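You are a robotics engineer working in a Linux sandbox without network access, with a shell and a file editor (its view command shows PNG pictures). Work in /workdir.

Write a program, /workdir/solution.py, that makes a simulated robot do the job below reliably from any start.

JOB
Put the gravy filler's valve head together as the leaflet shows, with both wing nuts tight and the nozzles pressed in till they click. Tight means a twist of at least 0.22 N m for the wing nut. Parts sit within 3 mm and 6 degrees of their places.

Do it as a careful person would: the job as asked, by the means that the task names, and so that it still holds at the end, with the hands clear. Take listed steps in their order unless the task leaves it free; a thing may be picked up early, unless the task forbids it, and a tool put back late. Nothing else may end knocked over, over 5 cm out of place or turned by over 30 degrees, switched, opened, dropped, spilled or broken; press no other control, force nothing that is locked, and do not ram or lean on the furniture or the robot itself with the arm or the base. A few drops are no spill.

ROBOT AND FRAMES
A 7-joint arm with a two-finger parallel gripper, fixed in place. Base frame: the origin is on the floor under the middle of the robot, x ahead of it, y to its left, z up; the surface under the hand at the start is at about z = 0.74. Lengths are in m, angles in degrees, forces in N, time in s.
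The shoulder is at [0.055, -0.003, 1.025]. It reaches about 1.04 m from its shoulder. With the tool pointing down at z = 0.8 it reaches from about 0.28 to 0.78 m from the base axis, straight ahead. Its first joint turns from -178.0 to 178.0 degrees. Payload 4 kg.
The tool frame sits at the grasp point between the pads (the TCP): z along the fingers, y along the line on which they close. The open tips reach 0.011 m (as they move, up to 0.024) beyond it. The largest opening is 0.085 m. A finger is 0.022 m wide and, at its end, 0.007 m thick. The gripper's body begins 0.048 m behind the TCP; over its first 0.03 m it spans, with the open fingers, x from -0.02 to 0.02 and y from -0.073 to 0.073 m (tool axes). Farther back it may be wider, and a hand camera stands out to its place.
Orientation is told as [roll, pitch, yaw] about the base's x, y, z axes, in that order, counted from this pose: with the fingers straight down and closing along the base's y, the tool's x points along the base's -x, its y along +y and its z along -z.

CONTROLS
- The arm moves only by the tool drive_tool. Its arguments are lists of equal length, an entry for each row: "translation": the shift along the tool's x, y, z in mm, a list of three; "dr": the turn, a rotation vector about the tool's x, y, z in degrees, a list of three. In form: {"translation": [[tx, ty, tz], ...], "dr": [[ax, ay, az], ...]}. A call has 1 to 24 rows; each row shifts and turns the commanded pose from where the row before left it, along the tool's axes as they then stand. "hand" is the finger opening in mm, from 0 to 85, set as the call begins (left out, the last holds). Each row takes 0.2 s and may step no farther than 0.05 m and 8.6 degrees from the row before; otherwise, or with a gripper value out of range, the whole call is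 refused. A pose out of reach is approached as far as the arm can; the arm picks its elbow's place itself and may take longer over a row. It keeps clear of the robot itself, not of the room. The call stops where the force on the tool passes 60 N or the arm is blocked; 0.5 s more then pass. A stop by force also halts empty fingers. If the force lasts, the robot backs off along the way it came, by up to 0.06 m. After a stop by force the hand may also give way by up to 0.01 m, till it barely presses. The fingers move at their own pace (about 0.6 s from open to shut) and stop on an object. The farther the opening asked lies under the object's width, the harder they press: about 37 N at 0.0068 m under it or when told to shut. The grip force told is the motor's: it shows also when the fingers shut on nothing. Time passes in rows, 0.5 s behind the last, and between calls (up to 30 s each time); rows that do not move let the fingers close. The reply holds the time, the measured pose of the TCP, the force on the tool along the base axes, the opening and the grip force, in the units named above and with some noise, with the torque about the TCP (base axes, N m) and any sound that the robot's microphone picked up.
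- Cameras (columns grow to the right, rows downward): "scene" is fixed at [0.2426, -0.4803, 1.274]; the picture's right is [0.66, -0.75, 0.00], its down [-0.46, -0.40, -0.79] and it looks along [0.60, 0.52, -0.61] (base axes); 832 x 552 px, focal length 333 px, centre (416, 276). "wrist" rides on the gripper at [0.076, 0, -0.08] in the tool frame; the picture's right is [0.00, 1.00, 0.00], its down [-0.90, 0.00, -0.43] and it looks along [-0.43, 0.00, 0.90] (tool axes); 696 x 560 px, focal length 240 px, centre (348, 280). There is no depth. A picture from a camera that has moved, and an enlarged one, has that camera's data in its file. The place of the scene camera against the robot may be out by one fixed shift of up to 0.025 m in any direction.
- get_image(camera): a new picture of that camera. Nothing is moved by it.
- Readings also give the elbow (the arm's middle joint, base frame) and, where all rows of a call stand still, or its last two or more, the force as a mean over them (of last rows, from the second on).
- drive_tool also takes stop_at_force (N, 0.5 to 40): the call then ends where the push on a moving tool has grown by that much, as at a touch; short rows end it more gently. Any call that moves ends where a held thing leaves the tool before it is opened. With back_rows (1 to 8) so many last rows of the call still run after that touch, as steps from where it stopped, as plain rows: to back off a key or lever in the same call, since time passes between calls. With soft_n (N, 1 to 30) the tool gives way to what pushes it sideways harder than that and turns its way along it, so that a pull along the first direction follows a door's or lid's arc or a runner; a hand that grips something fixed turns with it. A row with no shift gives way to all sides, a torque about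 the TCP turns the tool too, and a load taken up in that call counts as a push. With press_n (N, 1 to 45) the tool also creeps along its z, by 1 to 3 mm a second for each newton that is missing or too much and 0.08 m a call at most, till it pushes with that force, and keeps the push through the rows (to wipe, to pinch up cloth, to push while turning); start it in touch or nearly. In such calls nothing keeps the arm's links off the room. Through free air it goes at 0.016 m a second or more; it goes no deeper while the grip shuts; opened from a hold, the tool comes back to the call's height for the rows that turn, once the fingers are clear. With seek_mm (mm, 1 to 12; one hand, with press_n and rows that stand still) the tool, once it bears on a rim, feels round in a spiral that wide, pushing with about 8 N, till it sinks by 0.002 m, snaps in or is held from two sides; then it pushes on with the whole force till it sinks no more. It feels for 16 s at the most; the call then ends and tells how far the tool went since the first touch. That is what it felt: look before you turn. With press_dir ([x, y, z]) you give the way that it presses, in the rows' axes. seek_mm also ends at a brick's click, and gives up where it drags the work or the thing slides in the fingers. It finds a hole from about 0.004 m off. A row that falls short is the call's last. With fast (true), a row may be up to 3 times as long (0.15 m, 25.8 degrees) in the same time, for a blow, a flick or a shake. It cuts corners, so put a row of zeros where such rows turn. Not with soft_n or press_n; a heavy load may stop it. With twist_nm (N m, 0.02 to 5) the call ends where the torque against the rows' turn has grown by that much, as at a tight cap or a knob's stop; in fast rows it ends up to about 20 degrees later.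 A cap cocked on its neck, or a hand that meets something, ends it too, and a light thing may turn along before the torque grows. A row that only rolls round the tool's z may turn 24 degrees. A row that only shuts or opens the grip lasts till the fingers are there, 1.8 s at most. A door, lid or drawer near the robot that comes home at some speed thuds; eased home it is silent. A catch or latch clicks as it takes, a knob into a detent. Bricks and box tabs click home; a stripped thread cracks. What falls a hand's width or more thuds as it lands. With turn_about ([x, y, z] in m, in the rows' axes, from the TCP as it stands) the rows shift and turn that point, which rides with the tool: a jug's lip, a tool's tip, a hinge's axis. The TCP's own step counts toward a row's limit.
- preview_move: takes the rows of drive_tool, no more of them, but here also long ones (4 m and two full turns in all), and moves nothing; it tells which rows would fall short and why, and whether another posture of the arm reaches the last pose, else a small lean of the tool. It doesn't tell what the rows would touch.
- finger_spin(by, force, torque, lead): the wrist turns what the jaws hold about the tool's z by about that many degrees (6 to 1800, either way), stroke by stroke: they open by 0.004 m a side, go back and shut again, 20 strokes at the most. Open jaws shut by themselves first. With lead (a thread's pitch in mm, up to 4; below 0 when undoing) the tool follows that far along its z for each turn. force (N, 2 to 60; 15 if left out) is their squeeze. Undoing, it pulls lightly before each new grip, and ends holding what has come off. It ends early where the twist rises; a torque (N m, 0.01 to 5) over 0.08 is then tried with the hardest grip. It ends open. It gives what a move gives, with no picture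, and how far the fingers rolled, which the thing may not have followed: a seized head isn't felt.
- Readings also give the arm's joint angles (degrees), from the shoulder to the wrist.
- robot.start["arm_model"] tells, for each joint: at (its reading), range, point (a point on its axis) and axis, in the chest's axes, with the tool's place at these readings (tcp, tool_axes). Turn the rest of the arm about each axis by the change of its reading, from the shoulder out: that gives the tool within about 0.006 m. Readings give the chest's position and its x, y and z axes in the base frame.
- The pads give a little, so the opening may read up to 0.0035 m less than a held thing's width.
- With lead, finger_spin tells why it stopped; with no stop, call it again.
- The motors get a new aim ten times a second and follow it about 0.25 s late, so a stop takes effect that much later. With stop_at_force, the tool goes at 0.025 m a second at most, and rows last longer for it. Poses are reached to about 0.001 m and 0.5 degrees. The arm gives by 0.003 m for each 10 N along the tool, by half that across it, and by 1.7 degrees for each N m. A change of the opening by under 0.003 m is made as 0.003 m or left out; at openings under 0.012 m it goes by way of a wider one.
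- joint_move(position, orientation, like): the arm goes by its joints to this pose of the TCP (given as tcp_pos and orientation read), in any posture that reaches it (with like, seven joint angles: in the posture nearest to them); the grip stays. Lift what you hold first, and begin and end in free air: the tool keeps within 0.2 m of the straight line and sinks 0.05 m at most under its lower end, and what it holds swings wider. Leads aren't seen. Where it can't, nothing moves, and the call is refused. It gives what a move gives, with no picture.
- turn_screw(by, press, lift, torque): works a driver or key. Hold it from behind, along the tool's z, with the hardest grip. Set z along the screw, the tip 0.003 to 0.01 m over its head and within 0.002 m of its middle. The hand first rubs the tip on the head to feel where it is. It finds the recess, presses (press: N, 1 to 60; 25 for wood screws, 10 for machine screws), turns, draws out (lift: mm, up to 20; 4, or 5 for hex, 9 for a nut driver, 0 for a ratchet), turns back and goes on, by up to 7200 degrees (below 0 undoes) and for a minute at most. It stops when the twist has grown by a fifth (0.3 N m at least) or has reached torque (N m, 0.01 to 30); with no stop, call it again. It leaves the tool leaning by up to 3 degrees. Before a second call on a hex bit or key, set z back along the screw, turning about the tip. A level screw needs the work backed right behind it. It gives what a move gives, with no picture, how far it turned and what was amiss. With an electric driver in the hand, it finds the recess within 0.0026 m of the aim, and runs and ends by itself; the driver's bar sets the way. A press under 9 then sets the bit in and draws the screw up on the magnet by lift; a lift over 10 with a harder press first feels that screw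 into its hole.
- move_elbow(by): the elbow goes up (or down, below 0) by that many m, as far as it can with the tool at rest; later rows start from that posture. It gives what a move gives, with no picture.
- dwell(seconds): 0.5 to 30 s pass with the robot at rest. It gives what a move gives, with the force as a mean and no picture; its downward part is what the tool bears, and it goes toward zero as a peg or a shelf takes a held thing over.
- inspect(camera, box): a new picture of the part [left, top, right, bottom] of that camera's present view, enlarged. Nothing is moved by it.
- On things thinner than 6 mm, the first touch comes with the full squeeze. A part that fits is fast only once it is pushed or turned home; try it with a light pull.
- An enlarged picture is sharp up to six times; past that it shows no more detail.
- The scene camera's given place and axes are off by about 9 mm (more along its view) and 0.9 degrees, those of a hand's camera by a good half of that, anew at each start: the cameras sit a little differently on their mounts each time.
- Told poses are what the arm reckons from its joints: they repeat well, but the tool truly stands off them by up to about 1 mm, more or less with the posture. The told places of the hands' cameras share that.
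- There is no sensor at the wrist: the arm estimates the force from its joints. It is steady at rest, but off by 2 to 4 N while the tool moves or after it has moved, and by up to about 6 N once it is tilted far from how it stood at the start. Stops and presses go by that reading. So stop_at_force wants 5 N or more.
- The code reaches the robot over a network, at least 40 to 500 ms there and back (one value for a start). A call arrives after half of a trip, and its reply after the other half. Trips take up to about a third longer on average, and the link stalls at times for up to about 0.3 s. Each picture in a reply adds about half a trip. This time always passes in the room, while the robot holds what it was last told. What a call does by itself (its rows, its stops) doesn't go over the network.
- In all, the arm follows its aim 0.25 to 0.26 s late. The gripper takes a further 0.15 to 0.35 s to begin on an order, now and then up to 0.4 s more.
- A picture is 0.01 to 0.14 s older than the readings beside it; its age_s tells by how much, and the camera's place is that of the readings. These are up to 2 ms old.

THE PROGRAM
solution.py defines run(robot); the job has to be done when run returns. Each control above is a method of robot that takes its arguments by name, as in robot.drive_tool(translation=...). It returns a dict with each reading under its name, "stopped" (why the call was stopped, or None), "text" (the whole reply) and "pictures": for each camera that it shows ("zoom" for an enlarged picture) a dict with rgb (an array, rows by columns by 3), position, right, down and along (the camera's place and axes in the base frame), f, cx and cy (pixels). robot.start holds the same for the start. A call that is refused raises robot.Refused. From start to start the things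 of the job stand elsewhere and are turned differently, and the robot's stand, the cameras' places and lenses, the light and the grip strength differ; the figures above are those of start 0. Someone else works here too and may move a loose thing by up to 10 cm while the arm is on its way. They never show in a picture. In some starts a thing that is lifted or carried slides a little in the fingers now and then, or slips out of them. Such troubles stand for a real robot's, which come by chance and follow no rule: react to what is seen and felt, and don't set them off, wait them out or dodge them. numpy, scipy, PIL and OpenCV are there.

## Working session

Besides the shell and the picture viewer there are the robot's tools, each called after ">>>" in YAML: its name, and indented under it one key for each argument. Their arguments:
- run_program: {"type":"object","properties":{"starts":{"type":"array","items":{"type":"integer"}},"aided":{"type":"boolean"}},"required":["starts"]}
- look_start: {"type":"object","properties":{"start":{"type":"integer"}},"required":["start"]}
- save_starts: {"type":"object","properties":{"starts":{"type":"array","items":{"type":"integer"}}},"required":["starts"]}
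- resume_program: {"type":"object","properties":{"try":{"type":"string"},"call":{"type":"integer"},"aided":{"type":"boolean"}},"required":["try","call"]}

Start 0 reads:
time_s: 0.0
tcp_pos: [0.3689, 0.0741, 1.136]
orientation: [0.0, 0.0, 0.0]
contact_force: [0.0, 0.0, 0.0]
wrist_torque: [0.0, 0.0, 0.0]
width: 0.0853
gripper_force: 0.1
joint angles: [-57.7, 18.1, -93.7, 88.0, 18.1, 93.1, 144.8]
elbow: [0.1169, -0.1122, 1.4272]
chest position: [-0.0001, -0.0, 1.0247]
chest axes: [[1.0, 0.0, 0.0], [0.0, 1.0, 0.0], [0.0, 0.0, 1.0]]
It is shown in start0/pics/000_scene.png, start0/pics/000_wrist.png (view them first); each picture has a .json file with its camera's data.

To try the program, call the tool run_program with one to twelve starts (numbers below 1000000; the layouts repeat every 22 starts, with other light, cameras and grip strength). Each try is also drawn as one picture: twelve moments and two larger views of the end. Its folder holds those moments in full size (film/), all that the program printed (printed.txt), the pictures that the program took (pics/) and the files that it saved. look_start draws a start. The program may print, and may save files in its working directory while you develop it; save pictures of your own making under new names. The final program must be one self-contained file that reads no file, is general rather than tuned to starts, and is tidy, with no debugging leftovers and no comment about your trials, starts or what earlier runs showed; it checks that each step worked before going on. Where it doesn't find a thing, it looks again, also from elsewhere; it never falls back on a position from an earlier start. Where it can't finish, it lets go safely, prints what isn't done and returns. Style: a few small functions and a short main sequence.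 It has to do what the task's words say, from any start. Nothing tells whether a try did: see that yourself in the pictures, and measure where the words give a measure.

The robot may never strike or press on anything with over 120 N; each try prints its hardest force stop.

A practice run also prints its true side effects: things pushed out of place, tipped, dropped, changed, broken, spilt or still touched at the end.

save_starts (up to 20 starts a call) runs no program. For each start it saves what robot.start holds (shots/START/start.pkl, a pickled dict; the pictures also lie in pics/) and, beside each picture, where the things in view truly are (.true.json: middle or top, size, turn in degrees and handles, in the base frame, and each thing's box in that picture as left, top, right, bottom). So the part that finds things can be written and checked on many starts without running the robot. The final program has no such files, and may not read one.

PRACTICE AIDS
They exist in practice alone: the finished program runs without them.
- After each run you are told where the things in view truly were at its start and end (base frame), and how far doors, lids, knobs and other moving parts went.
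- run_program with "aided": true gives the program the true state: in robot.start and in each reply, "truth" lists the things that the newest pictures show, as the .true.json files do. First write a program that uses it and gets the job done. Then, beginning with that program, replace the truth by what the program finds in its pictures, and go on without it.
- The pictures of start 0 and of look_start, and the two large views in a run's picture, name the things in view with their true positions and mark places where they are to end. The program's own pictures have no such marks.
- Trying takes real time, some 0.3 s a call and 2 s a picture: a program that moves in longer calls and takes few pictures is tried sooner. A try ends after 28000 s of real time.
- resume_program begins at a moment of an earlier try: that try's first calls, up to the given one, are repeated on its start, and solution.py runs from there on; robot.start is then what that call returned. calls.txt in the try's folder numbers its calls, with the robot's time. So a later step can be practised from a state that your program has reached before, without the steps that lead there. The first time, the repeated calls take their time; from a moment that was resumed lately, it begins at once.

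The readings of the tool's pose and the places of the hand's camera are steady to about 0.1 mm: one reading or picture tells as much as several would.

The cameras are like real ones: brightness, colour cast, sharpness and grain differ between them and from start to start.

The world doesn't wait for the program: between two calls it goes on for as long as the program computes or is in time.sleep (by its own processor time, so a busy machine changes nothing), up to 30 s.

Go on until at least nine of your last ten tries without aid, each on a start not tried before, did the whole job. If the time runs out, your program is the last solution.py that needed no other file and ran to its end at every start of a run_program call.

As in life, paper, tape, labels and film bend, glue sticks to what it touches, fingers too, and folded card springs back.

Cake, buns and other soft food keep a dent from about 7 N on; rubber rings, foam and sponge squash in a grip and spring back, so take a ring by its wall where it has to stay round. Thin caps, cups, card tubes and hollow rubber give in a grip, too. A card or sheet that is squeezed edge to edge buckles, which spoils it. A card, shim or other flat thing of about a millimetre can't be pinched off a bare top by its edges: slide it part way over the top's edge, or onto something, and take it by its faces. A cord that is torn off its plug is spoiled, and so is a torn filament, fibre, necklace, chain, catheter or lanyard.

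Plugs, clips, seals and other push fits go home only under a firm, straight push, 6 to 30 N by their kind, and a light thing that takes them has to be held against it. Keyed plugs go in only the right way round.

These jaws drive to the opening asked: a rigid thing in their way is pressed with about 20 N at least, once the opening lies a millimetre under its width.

```bash
cd /workdir; ls -laR . | head -50; cat start0/pics/*.json
```

```text
.:
total 16
drwxr-xr-x  4 agent agent 4096 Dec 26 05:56 .
drwxr-xr-x 22 root  root  4096 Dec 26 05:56 ..
drwxr-xr-x  2 agent agent 4096 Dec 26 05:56 pics
drwxr-xr-x  3 agent agent 4096 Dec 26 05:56 start0

./pics:
total 8
drwxr-xr-x 2 agent agent 4096 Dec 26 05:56 .
drwxr-xr-x 4 agent agent 4096 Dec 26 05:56 ..

./start0:
total 12
drwxr-xr-x 3 agent agent 4096 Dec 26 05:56 .
drwxr-xr-x 4 agent agent 4096 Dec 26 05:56 ..
drwxr-xr-x 2 agent agent 4096 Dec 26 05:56 pics

./start0/pics:
total 1084
drwxr-xr-x 2 agent agent   4096 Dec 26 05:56 .
drwxr-xr-x 3 agent agent   4096 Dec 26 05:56 ..
-rw-r--r-- 1 agent agent    198 Jan  1  1970 000_scene.json
-rw-r--r-- 1 agent agent 642582 Jan  1  1970 000_scene.png
-rw-r--r-- 1 agent agent    193 Jan  1  1970 000_wrist.json
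-rw-r--r-- 1 agent agent 447211 Jan  1  1970 000_wrist.png
{"position": [0.2426, -0.4803, 1.274], "right": [0.6561, -0.7547, 0.0], "down": [-0.4607, -0.4005, -0.7921], "along": [0.5978, 0.5196, -0.6104], "f": 332.7, "cx": 416.0, "cy": 276.0, "age_s": 0.035}{"position": [0.2929, 0.0742, 1.2163], "right": [-0.001, 1.0, 0.001], "down": [0.9036, 0.0006, 0.4284], "along": [0.4284, 0.0013, -0.9036], "f": 240.0, "cx": 348.0, "cy": 280.0, "age_s": 0.031}
```

View /workdir/start0/pics/000_scene.png

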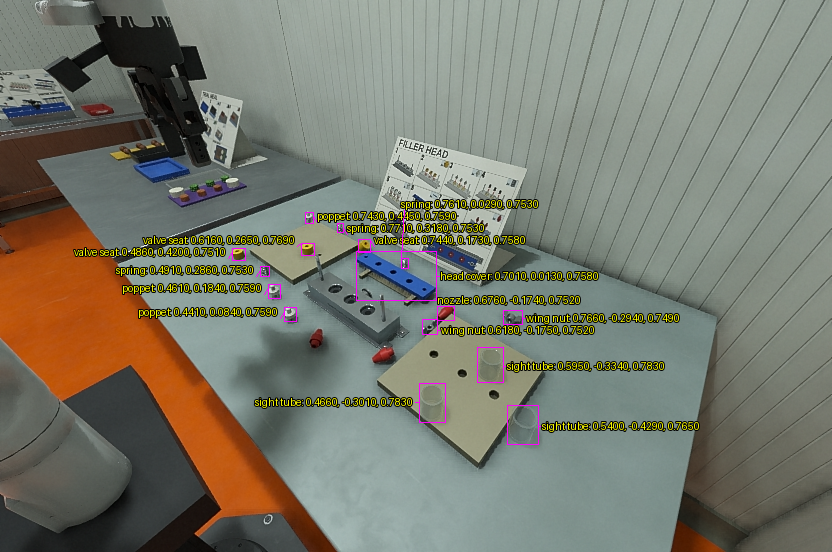

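View /workdir/start0/pics/000_wrist.png

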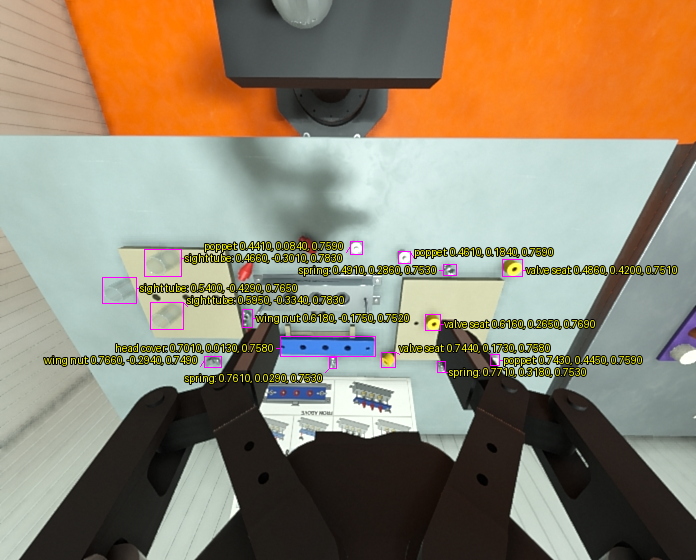

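>>> save_starts:
  starts: [0,1,2,3,4,5,6,7,8,9,10,11,12,13,14,15,16,17,18,19]

```text
shots/0: start.pkl, pics/000_scene.true.json, pics/000_wrist.true.json
shots/1: start.pkl, pics/000_scene.true.json, pics/000_wrist.true.json
shots/2: start.pkl, pics/000_scene.true.json, pics/000_wrist.true.json
shots/3: start.pkl, pics/000_scene.true.json, pics/000_wrist.true.json
shots/4: start.pkl, pics/000_scene.true.json, pics/000_wrist.true.json
shots/5: start.pkl, pics/000_scene.true.json, pics/000_wrist.true.json
shots/6: start.pkl, pics/000_scene.true.json, pics/000_wrist.true.json
shots/7: start.pkl, pics/000_scene.true.json, pics/000_wrist.true.json
shots/8: start.pkl, pics/000_scene.true.json, pics/000_wrist.true.json
shots/9: start.pkl, pics/000_scene.true.json, pics/000_wrist.true.json
shots/10: start.pkl, pics/000_scene.true.json, pics/000_wrist.true.json
shots/11: start.pkl, pics/000_scene.true.json, pics/000_wrist.true.json
shots/12: start.pkl, pics/000_scene.true.json, pics/000_wrist.true.json
shots/13: start.pkl, pics/000_scene.true.json, pics/000_wrist.true.json
shots/14: start.pkl, pics/000_scene.true.json, pics/000_wrist.true.json
shots/15: start.pkl, pics/000_scene.true.json, pics/000_wrist.true.json
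shots/16: start.pkl, pics/000_scene.true.json, pics/000_wrist.true.json
shots/17: start.pkl, pics/000_scene.true.json, pics/000_wrist.true.json
shots/18: start.pkl, pics/000_scene.true.json, pics/000_wrist.true.json
shots/19: start.pkl, pics/000_scene.true.json, pics/000_wrist.true.json
```

```bash
cd /workdir; nproc; free -g; python3 -V; pip list 2>/dev/null | head -60
```

```text
2
               total        used        free      shared  buff/cache   available
Mem:               3           0           3           0           0           3
Swap:              0           0           0
Python 3.13.15
```

```bash
cd /workdir; ls shots/0 shots/0/pics; cat shots/0/pics/000_scene.true.json; echo; python3 -c "
import pickle
s=pickle.load(open('shots/0/start.pkl','rb'))
for k,v in s.items():
    if k=='pictures': 
        for c,p in v.items(): print(c,{a:(b if a!='rgb' else b.shape) for a,b in p.items()})
    else: print(k,v)
import cv2,scipy,numpy,PIL;print(cv2.__version__,scipy.__version__,numpy.__version__,PIL.__version__)
"; python3 -c "import matplotlib" ; python3 -c "import torch"; python3 -c "import sklearn"; which gcc g++ cc
```

```text
shots/0:
pics
start.pkl

shots/0/pics:
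000_scene.json
000_scene.png
000_scene.true.json
000_wrist.json
000_wrist.png
000_wrist.true.json
{"time_s": 0.0, "things": [{"name": "valve seat", "centre": [0.616, 0.265, 0.769], "size": [0.03, 0.03, 0.022], "yaw": 89.0, "tilt": 0, "foot_top_z": [0.758, 0.78], "box": [301, 243, 314, 255]}, {"name": "valve seat", "centre": [0.486, 0.42, 0.751], "size": [0.03, 0.03, 0.022], "yaw": -177.0, "tilt": 0, "foot_top_z": [0.74, 0.762], "box": [232, 248, 245, 260]}, {"name": "valve seat", "centre": [0.744, 0.173, 0.758], "size": [0.03, 0.03, 0.022], "yaw": 67.0, "tilt": 46, "foot_top_z": [0.735, 0.78], "box": [358, 239, 370, 252]}, {"name": "poppet", "centre": [0.743, 0.445, 0.759], "size": [0.024, 0.024, 0.038], "yaw": -62.0, "tilt": 0, "foot_top_z": [0.74, 0.778], "box": [305, 212, 313, 223]}, {"name": "poppet", "centre": [0.461, 0.184, 0.759], "size": [0.024, 0.024, 0.038], "yaw": -74.0, "tilt": 0, "foot_top_z": [0.74, 0.778], "box": [268, 284, 280, 298]}, {"name": "poppet", "centre": [0.441, 0.084, 0.759], "size": [0.024, 0.024, 0.038], "yaw": -107.0, "tilt": 0, "foot_top_z": [0.74, 0.778], "box": [284, 307, 296, 321]}, {"name": "spring", "centre": [0.771, 0.318, 0.753], "size": [0.018, 0.017, 0.026], "yaw": 102.0, "tilt": 0, "foot_top_z": [0.74, 0.766], "box": [337, 223, 343, 232]}, {"name": "spring", "centre": [0.491, 0.286, 0.753], "size": [0.018, 0.017, 0.026], "yaw": -49.0, "tilt": 0, "foot_top_z": [0.74, 0.766], "box": [260, 266, 269, 276]}, {"name": "spring", "centre": [0.761, 0.029, 0.753], "size": [0.018, 0.017, 0.026], "yaw": 95.0, "tilt": 0, "foot_top_z": [0.74, 0.766], "box": [401, 258, 408, 268]}, {"name": "sight tube", "centre": [0.466, -0.301, 0.783], "size": [0.04, 0.04, 0.049], "yaw": 147.0, "tilt": 0, "foot_top_z": [0.758, 0.807], "box": [419, 383, 445, 422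]}, {"name": "sight tube", "centre": [0.54, -0.429, 0.765], "size": [0.04, 0.04, 0.049], "yaw": 62.0, "tilt": 0, "foot_top_z": [0.74, 0.789], "box": [507, 405, 538, 444]}, {"name": "sight tube", "centre": [0.595, -0.334, 0.783], "size": [0.04, 0.04, 0.049], "yaw": -101.0, "tilt": 0, "foot_top_z": [0.758, 0.807], "box": [477, 347, 503, 382]}, {"name": "head cover", "centre": [0.701, 0.013, 0.758], "size": [0.244, 0.048, 0.012], "yaw": 89.0, "tilt": 0, "foot_top_z": [0.752, 0.764], "box": [356, 251, 436, 300]}, {"name": "wing nut", "centre": [0.766, -0.294, 0.749], "size": [0.042, 0.019, 0.025], "yaw": 98.0, "tilt": 90, "foot_top_z": [0.74, 0.759], "box": [503, 310, 522, 324]}, {"name": "wing nut", "centre": [0.618, -0.175, 0.752], "size": [0.042, 0.019, 0.025], "yaw": -5.0, "tilt": 0, "foot_top_z": [0.74, 0.765], "box": [422, 319, 437, 334]}, {"name": "nozzle", "centre": [0.676, -0.174, 0.752], "size": [0.025, 0.025, 0.044], "yaw": 84.0, "tilt": 90, "foot_top_z": [0.738, 0.767], "box": [437, 306, 454, 320]}]}
stopped None
text time_s: 0.0
tcp_pos: [0.3689, 0.0741, 1.136]
orientation: [0.0, 0.0, 0.0]
contact_force: [0.0, 0.0, 0.0]
wrist_torque: [0.0, 0.0, 0.0]
width: 0.0853
gripper_force: 0.1
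joint angles: [-57.7, 18.1, -93.7, 88.0, 18.1, 93.1, 144.8]
elbow: [0.1169, -0.1122, 1.4272]
chest position: [-0.0001, -0.0, 1.0247]
chest axes: [[1.0, 0.0, 0.0], [0.0, 1.0, 0.0], [0.0, 0.0, 1.0]]
time_s 0.0
tcp_pos [0.3689, 0.0741, 1.136]
orientation [0.0, 0.0, 0.0]
contact_force [0.0, 0.0, 0.0]
wrist_torque [0.0, 0.0, 0.0]
width 0.0853
gripper_force 0.1
joint angles [-57.7, 18.1, -93.7, 88.0, 18.1, 93.1, 144.8]
elbow [0.1169, -0.1122, 1.4272]
chest position [-0.0001, -0.0, 1.0247]
chest axes [[1.0, 0.0, 0.0], [0.0, 1.0, 0.0], [0.0, 0.0, 1.0]]
scene {'position': array([ 0.2426, -0.4803,  1.274 ]), 'right': array([ 0.6561, -0.7547,  0.    ]), 'down': array([-0.4607, -0.4005, -0.7921]), 'along': array([ 0.5978,  0.5196, -0.6104]), 'f': 332.7, 'cx': 416.0, 'cy': 276.0, 'age_s': 0.035, 'rgb': (552, 832, 3)}
wrist {'position': array([0.2929, 0.0742, 1.2163]), 'right': array([-0.001,  1.   ,  0.001]), 'down': array([9.036e-01, 6.000e-04, 4.284e-01]), 'along': array([ 0.4284,  0.0013, -0.9036]), 'f': 240.0, 'cx': 348.0, 'cy': 280.0, 'age_s': 0.031, 'rgb': (560, 696, 3)}
arm_model {'at': [-57.67, 18.14, -93.71, 88.0, 18.11, 93.08, 144.8], 'range': [[-175.0, 175.0], [-126.0, 126.0], [-175.0, 175.0], [2.0, 145.0], [-175.0, 175.0], [-117.0, 117.0], [-175.0, 175.0]], 'point': [[0.06, 0.0, -0.1284], [0.0555, -0.0029, 0.0], [0.0851, -0.0616, 0.1999], [0.1165, -0.1121, 0.4018], [0.2829, 0.0129, 0.4149], [0.3692, 0.0741, 0.4206], [0.369, 0.0742, 0.2531]], 'axis': [[0.0, 0.0, 1.0], [0.8449, 0.5349, 0.0], [-0.1665, 0.263, -0.9503], [-0.562, 0.7666, 0.3106], [-0.8156, -0.5762, -0.0533], [-0.5771, 0.8167, 0.0002], [0.0005, 0.0001, 1.0]], 'slides': [False, False, False, False, False, False, False], 'tcp': [0.369, 0.0742, 0.1111], 'tool_axes': [[-1.0, -0.0008, 0.0005], [-0.0008, 1.0, -0.0001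], [-0.0005, -0.0001, -1.0]]}
4.12.0 1.16.1 2.3.5 12.3.0Traceback (most recent call last):
  File "<string>", line 1, in <module>
    import matplotlib
ModuleNotFoundError: No module named 'matplotlib'
Traceback (most recent call last):
  File "<string>", line 1, in <module>
    import torch
ModuleNotFoundError: No module named 'torch'
Traceback (most recent call last):
  File "<string>", line 1, in <module>
    import sklearn
ModuleNotFoundError: No module named 'sklearn'
which: no gcc in (/usr/local/sbin:/usr/local/bin:/usr/sbin:/usr/bin:/sbin:/bin)
which: no g++ in (/usr/local/sbin:/usr/local/bin:/usr/sbin:/usr/bin:/sbin:/bin)
which: no cc in (/usr/local/sbin:/usr/local/bin:/usr/sbin:/usr/bin:/sbin:/bin)
```

>>> save_starts:
  starts: [20,21,22,23,24,25]

```text
shots/20: start.pkl, pics/000_scene.true.json, pics/000_wrist.true.json
shots/21: start.pkl, pics/000_scene.true.json, pics/000_wrist.true.json
shots/22: start.pkl, pics/000_scene.true.json, pics/000_wrist.true.json
shots/23: start.pkl, pics/000_scene.true.json, pics/000_wrist.true.json
shots/24: start.pkl, pics/000_scene.true.json, pics/000_wrist.true.json
shots/25: start.pkl, pics/000_scene.true.json, pics/000_wrist.true.json
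```

```bash
cd /workdir; cat > solution.py <<'E'
import numpy as np
from PIL import Image
def run(robot):
    r=robot.inspect(camera="scene",box=[370,130,535,295])
    print(r['text']); print({k:(v if k!='rgb' else v.shape) for k,v in r['pictures']['zoom'].items()})
    r=robot.inspect(camera="scene",box=[290,240,450,370])
    r=robot.inspect(camera="scene",box=[220,200,380,330])
    r=robot.inspect(camera="scene",box=[370,290,560,470])
    r=robot.inspect(camera="wrist",box=[230,220,420,380])
    print(r['text']); print({k:(v if k!='rgb' else v.shape) for k,v in r['pictures']['zoom'].items()})
    r=robot.joint_move(position=[0.60,0.0,1.0],orientation=[0,-35,0])
    print(r['text'])
    r=robot.get_image(camera='wrist')
    print(r['text'],r.keys())
    r=robot.drive_tool(translation=[[0,0,0]],dr=[[0,0,0]])
    print(r['text'],r.keys(), r['pictures'].keys())
    print([x for x in dir(robot) if not x.startswith('_')])
E
python3 - <<'E'
from PIL import Image
ims=[Image.open(f'/workdir/shots/{i}/pics/000_scene.png') for i in range(1,7)]
W=Image.new('RGB',(832*2,552*3))
for i,m in enumerate(ims): W.paste(m,((i%2)*832,(i//2)*552))
W.save('/workdir/pics/m1.png')
E
```

```text
(no output)
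```

>>> run_program:
  starts: [0]
  aided: true

```text
start 0: the program ran to its end; ended at 7 s after 8 calls; force stops 0; side effects: none; picture: runs/003_start0/film.png
truly, at the start (base frame, m): valve seat middle [0.616, 0.265, 0.769], turned 89.0 degrees; valve seat middle [0.486, 0.42, 0.751], turned -177.0 degrees; valve seat middle [0.744, 0.173, 0.758], turned 67.0 degrees; poppet middle [0.743, 0.445, 0.759], turned -62.0 degrees; poppet middle [0.461, 0.184, 0.759], turned -74.0 degrees; poppet middle [0.441, 0.084, 0.759], turned -107.0 degrees; spring middle [0.771, 0.318, 0.753], turned 102.0 degrees; spring middle [0.491, 0.286, 0.753], turned -49.0 degrees; spring middle [0.761, 0.029, 0.753], turned 95.0 degrees; sight tube middle [0.466, -0.301, 0.783], turned 147.0 degrees; sight tube middle [0.54, -0.429, 0.765], turned 62.0 degrees; sight tube middle [0.595, -0.334, 0.783], turned -101.0 degrees; head cover middle [0.701, 0.013, 0.758], turned 89.0 degrees; wing nut middle [0.766, -0.294, 0.749], turned 98.0 degrees; wing nut middle [0.618, -0.175, 0.752], turned -5.0 degrees; nozzle middle [0.676, -0.174, 0.752], turned 84.0 degrees
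truly, at the end (base frame, m): valve seat middle [0.616, 0.265, 0.769], turned 89.0 degrees; valve seat middle [0.486, 0.42, 0.751], turned -177.0 degrees; valve seat middle [0.744, 0.173, 0.758], turned 67.0 degrees; poppet middle [0.743, 0.445, 0.759], turned -62.0 degrees; poppet middle [0.461, 0.184, 0.759], turned -74.0 degrees; poppet middle [0.441, 0.084, 0.759], turned -107.0 degrees; spring middle [0.771, 0.318, 0.753], turned 102.0 degrees; spring middle [0.491, 0.286, 0.753], turned -49.0 degrees; spring middle [0.761, 0.029, 0.753], turned 95.0 degrees; sight tube middle [0.466, -0.301, 0.783], turned 147.0 degrees; sight tube middle [0.54, -0.429, 0.765], turned 62.0 degrees; sight tube middle [0.595, -0.334, 0.783], turned -101.0 degrees; head cover middle [0.701, 0.013, 0.758], turned 89.0 degrees; wing nut middle [0.766, -0.294, 0.749], turned 98.0 degrees; wing nut middle [0.618, -0.175, 0.752], turned -5.0 degrees; nozzle middle [0.676, -0.174, 0.752], turned 84.0 degrees
3.35 times; it has an f, cx and cy of its own
{'position': array([ 0.2426, -0.4803,  1.274 ]), 'right': array([ 0.6561, -0.7547,  0.    ]), 'down': array([-0.4607, -0.4005, -0.7921]), 'along': array([ 0.5978,  0.5196, -0.6104]), 'f': 1113.1, 'cx': 293.9, 'cy': 488.4, 'age_s': 0.018, 'rgb': (552, 832, 3)}
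3.50 times; it has an f, cx and cy of its own
{'position': array([0.2929, 0.0742, 1.2163]), 'right': array([-0.001,  1.   ,  0.001]), 'down': array([9.036e-01, 6.000e-04, 4.284e-01]), 'along': array([ 0.4284,  0.0013, -0.9036]), 'f': 839.9, 'cx': 428.5, 'cy': 210.0, 'age_s': 0.046, 'rgb': (560, 696, 3)}
time_s: 5.8
tcp_pos: [0.6002, -0.0004, 0.9998]
orientation: [-0.2, -35.0, 0.1]
contact_force: [2.8, -1.2, 2.1]
wrist_torque: [0.27, 0.65, 0.16]
width: 0.0853
gripper_force: 0.0
joint angles: [-41.5, 23.6, -55.7, 109.0, 50.9, 29.7, 135.2]
elbow: [0.1768, -0.1151, 1.412]
chest position: [-0.0001, -0.0, 1.0247]
chest axes: [[1.0, 0.0, 0.0], [0.0, 1.0, 0.0], [0.0, 0.0, 1.0]]
taken dict_keys(['stopped', 'text', 'taken', 'truth', 'pictures'])
time_s: 7.1
tcp_pos: [0.6002, -0.0004, 0.9998]
orientation: [-0.2, -35.0, 0.1]
contact_force: [2.9, -1.3, 2.1]
mean force: [2.88, -1.23, 2.09]
wrist_torque: [0.26, 0.65, 0.16]
width: 0.0853
gripper_force: 0.1
joint angles: [-41.5, 23.6, -55.7, 109.0, 50.9, 29.7, 135.2]
elbow: [0.177, -0.1149, 1.413]
joints allow a turn about the tool's z of: [360.0, -60.0]
chest position: [-0.0001, -0.0, 1.0247]
chest axes: [[1.0, 0.0, 0.0], [0.0, 1.0, 0.0], [0.0, 0.0, 1.0]] dict_keys(['stopped', 'text', 'time_s', 'tcp_pos', 'orientation', 'contact_force', 'mean force', 'wrist_torque', 'width', 'gripper_force', 'joint angles', 'elbow', "joints allow a turn about the tool's z of", 'chest position', 'chest axes', 'truth', 'pictures']) dict_keys([])
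['Refused', 'start']
```

View /workdir/pics/m1.png

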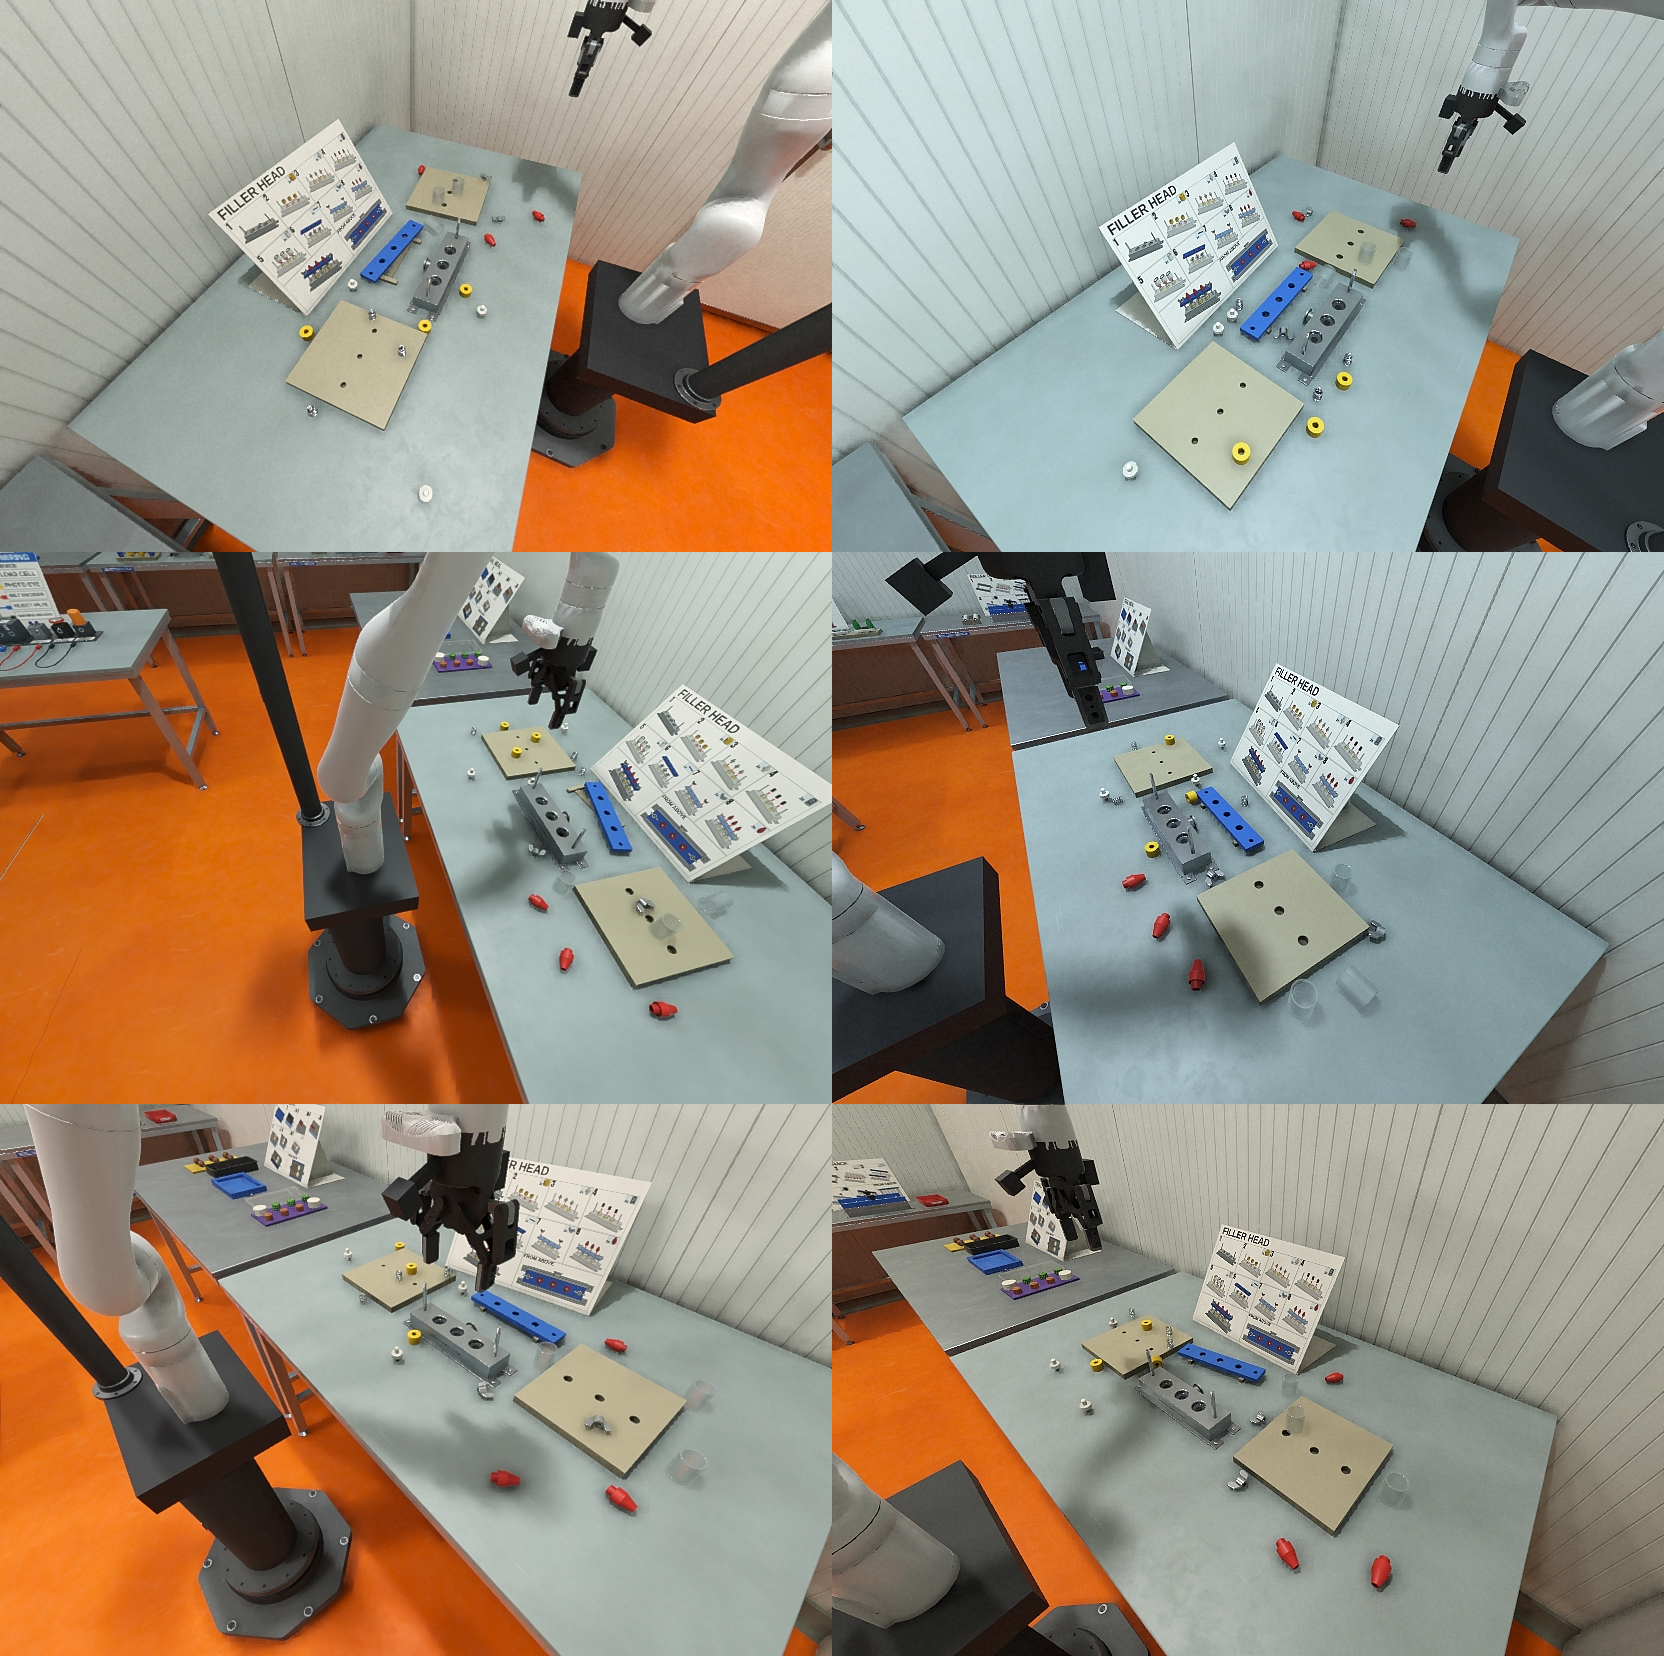

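```bash
cd /workdir; ls -R runs/003_start0; cat runs/003_start0/calls.txt
```

```text
runs/003_start0:
calls.txt
film
film.png
pics
printed.txt
solution.py

runs/003_start0/film:
00_0s.png
01_0s.png
02_0s.png
03_6s.png
04_6s.png
05_6s.png
06_6s.png
07_6s.png
08_6s.png
09_7s.png
10_7s.png
11_7s.png

runs/003_start0/pics:
000_scene.json
000_scene.png
000_wrist.json
000_wrist.png
001_zoom.json
001_zoom.png
002_zoom.json
002_zoom.png
003_zoom.json
003_zoom.png
004_zoom.json
004_zoom.png
005_zoom.json
005_zoom.png
008_wrist.json
008_wrist.png
1 0.1 s inspect
2 0.5 s inspect
3 0.8 s inspect
4 1.2 s inspect
5 1.5 s inspect
6 5.8 s joint_move
7 6.0 s get_image
8 7.1 s drive_tool
```

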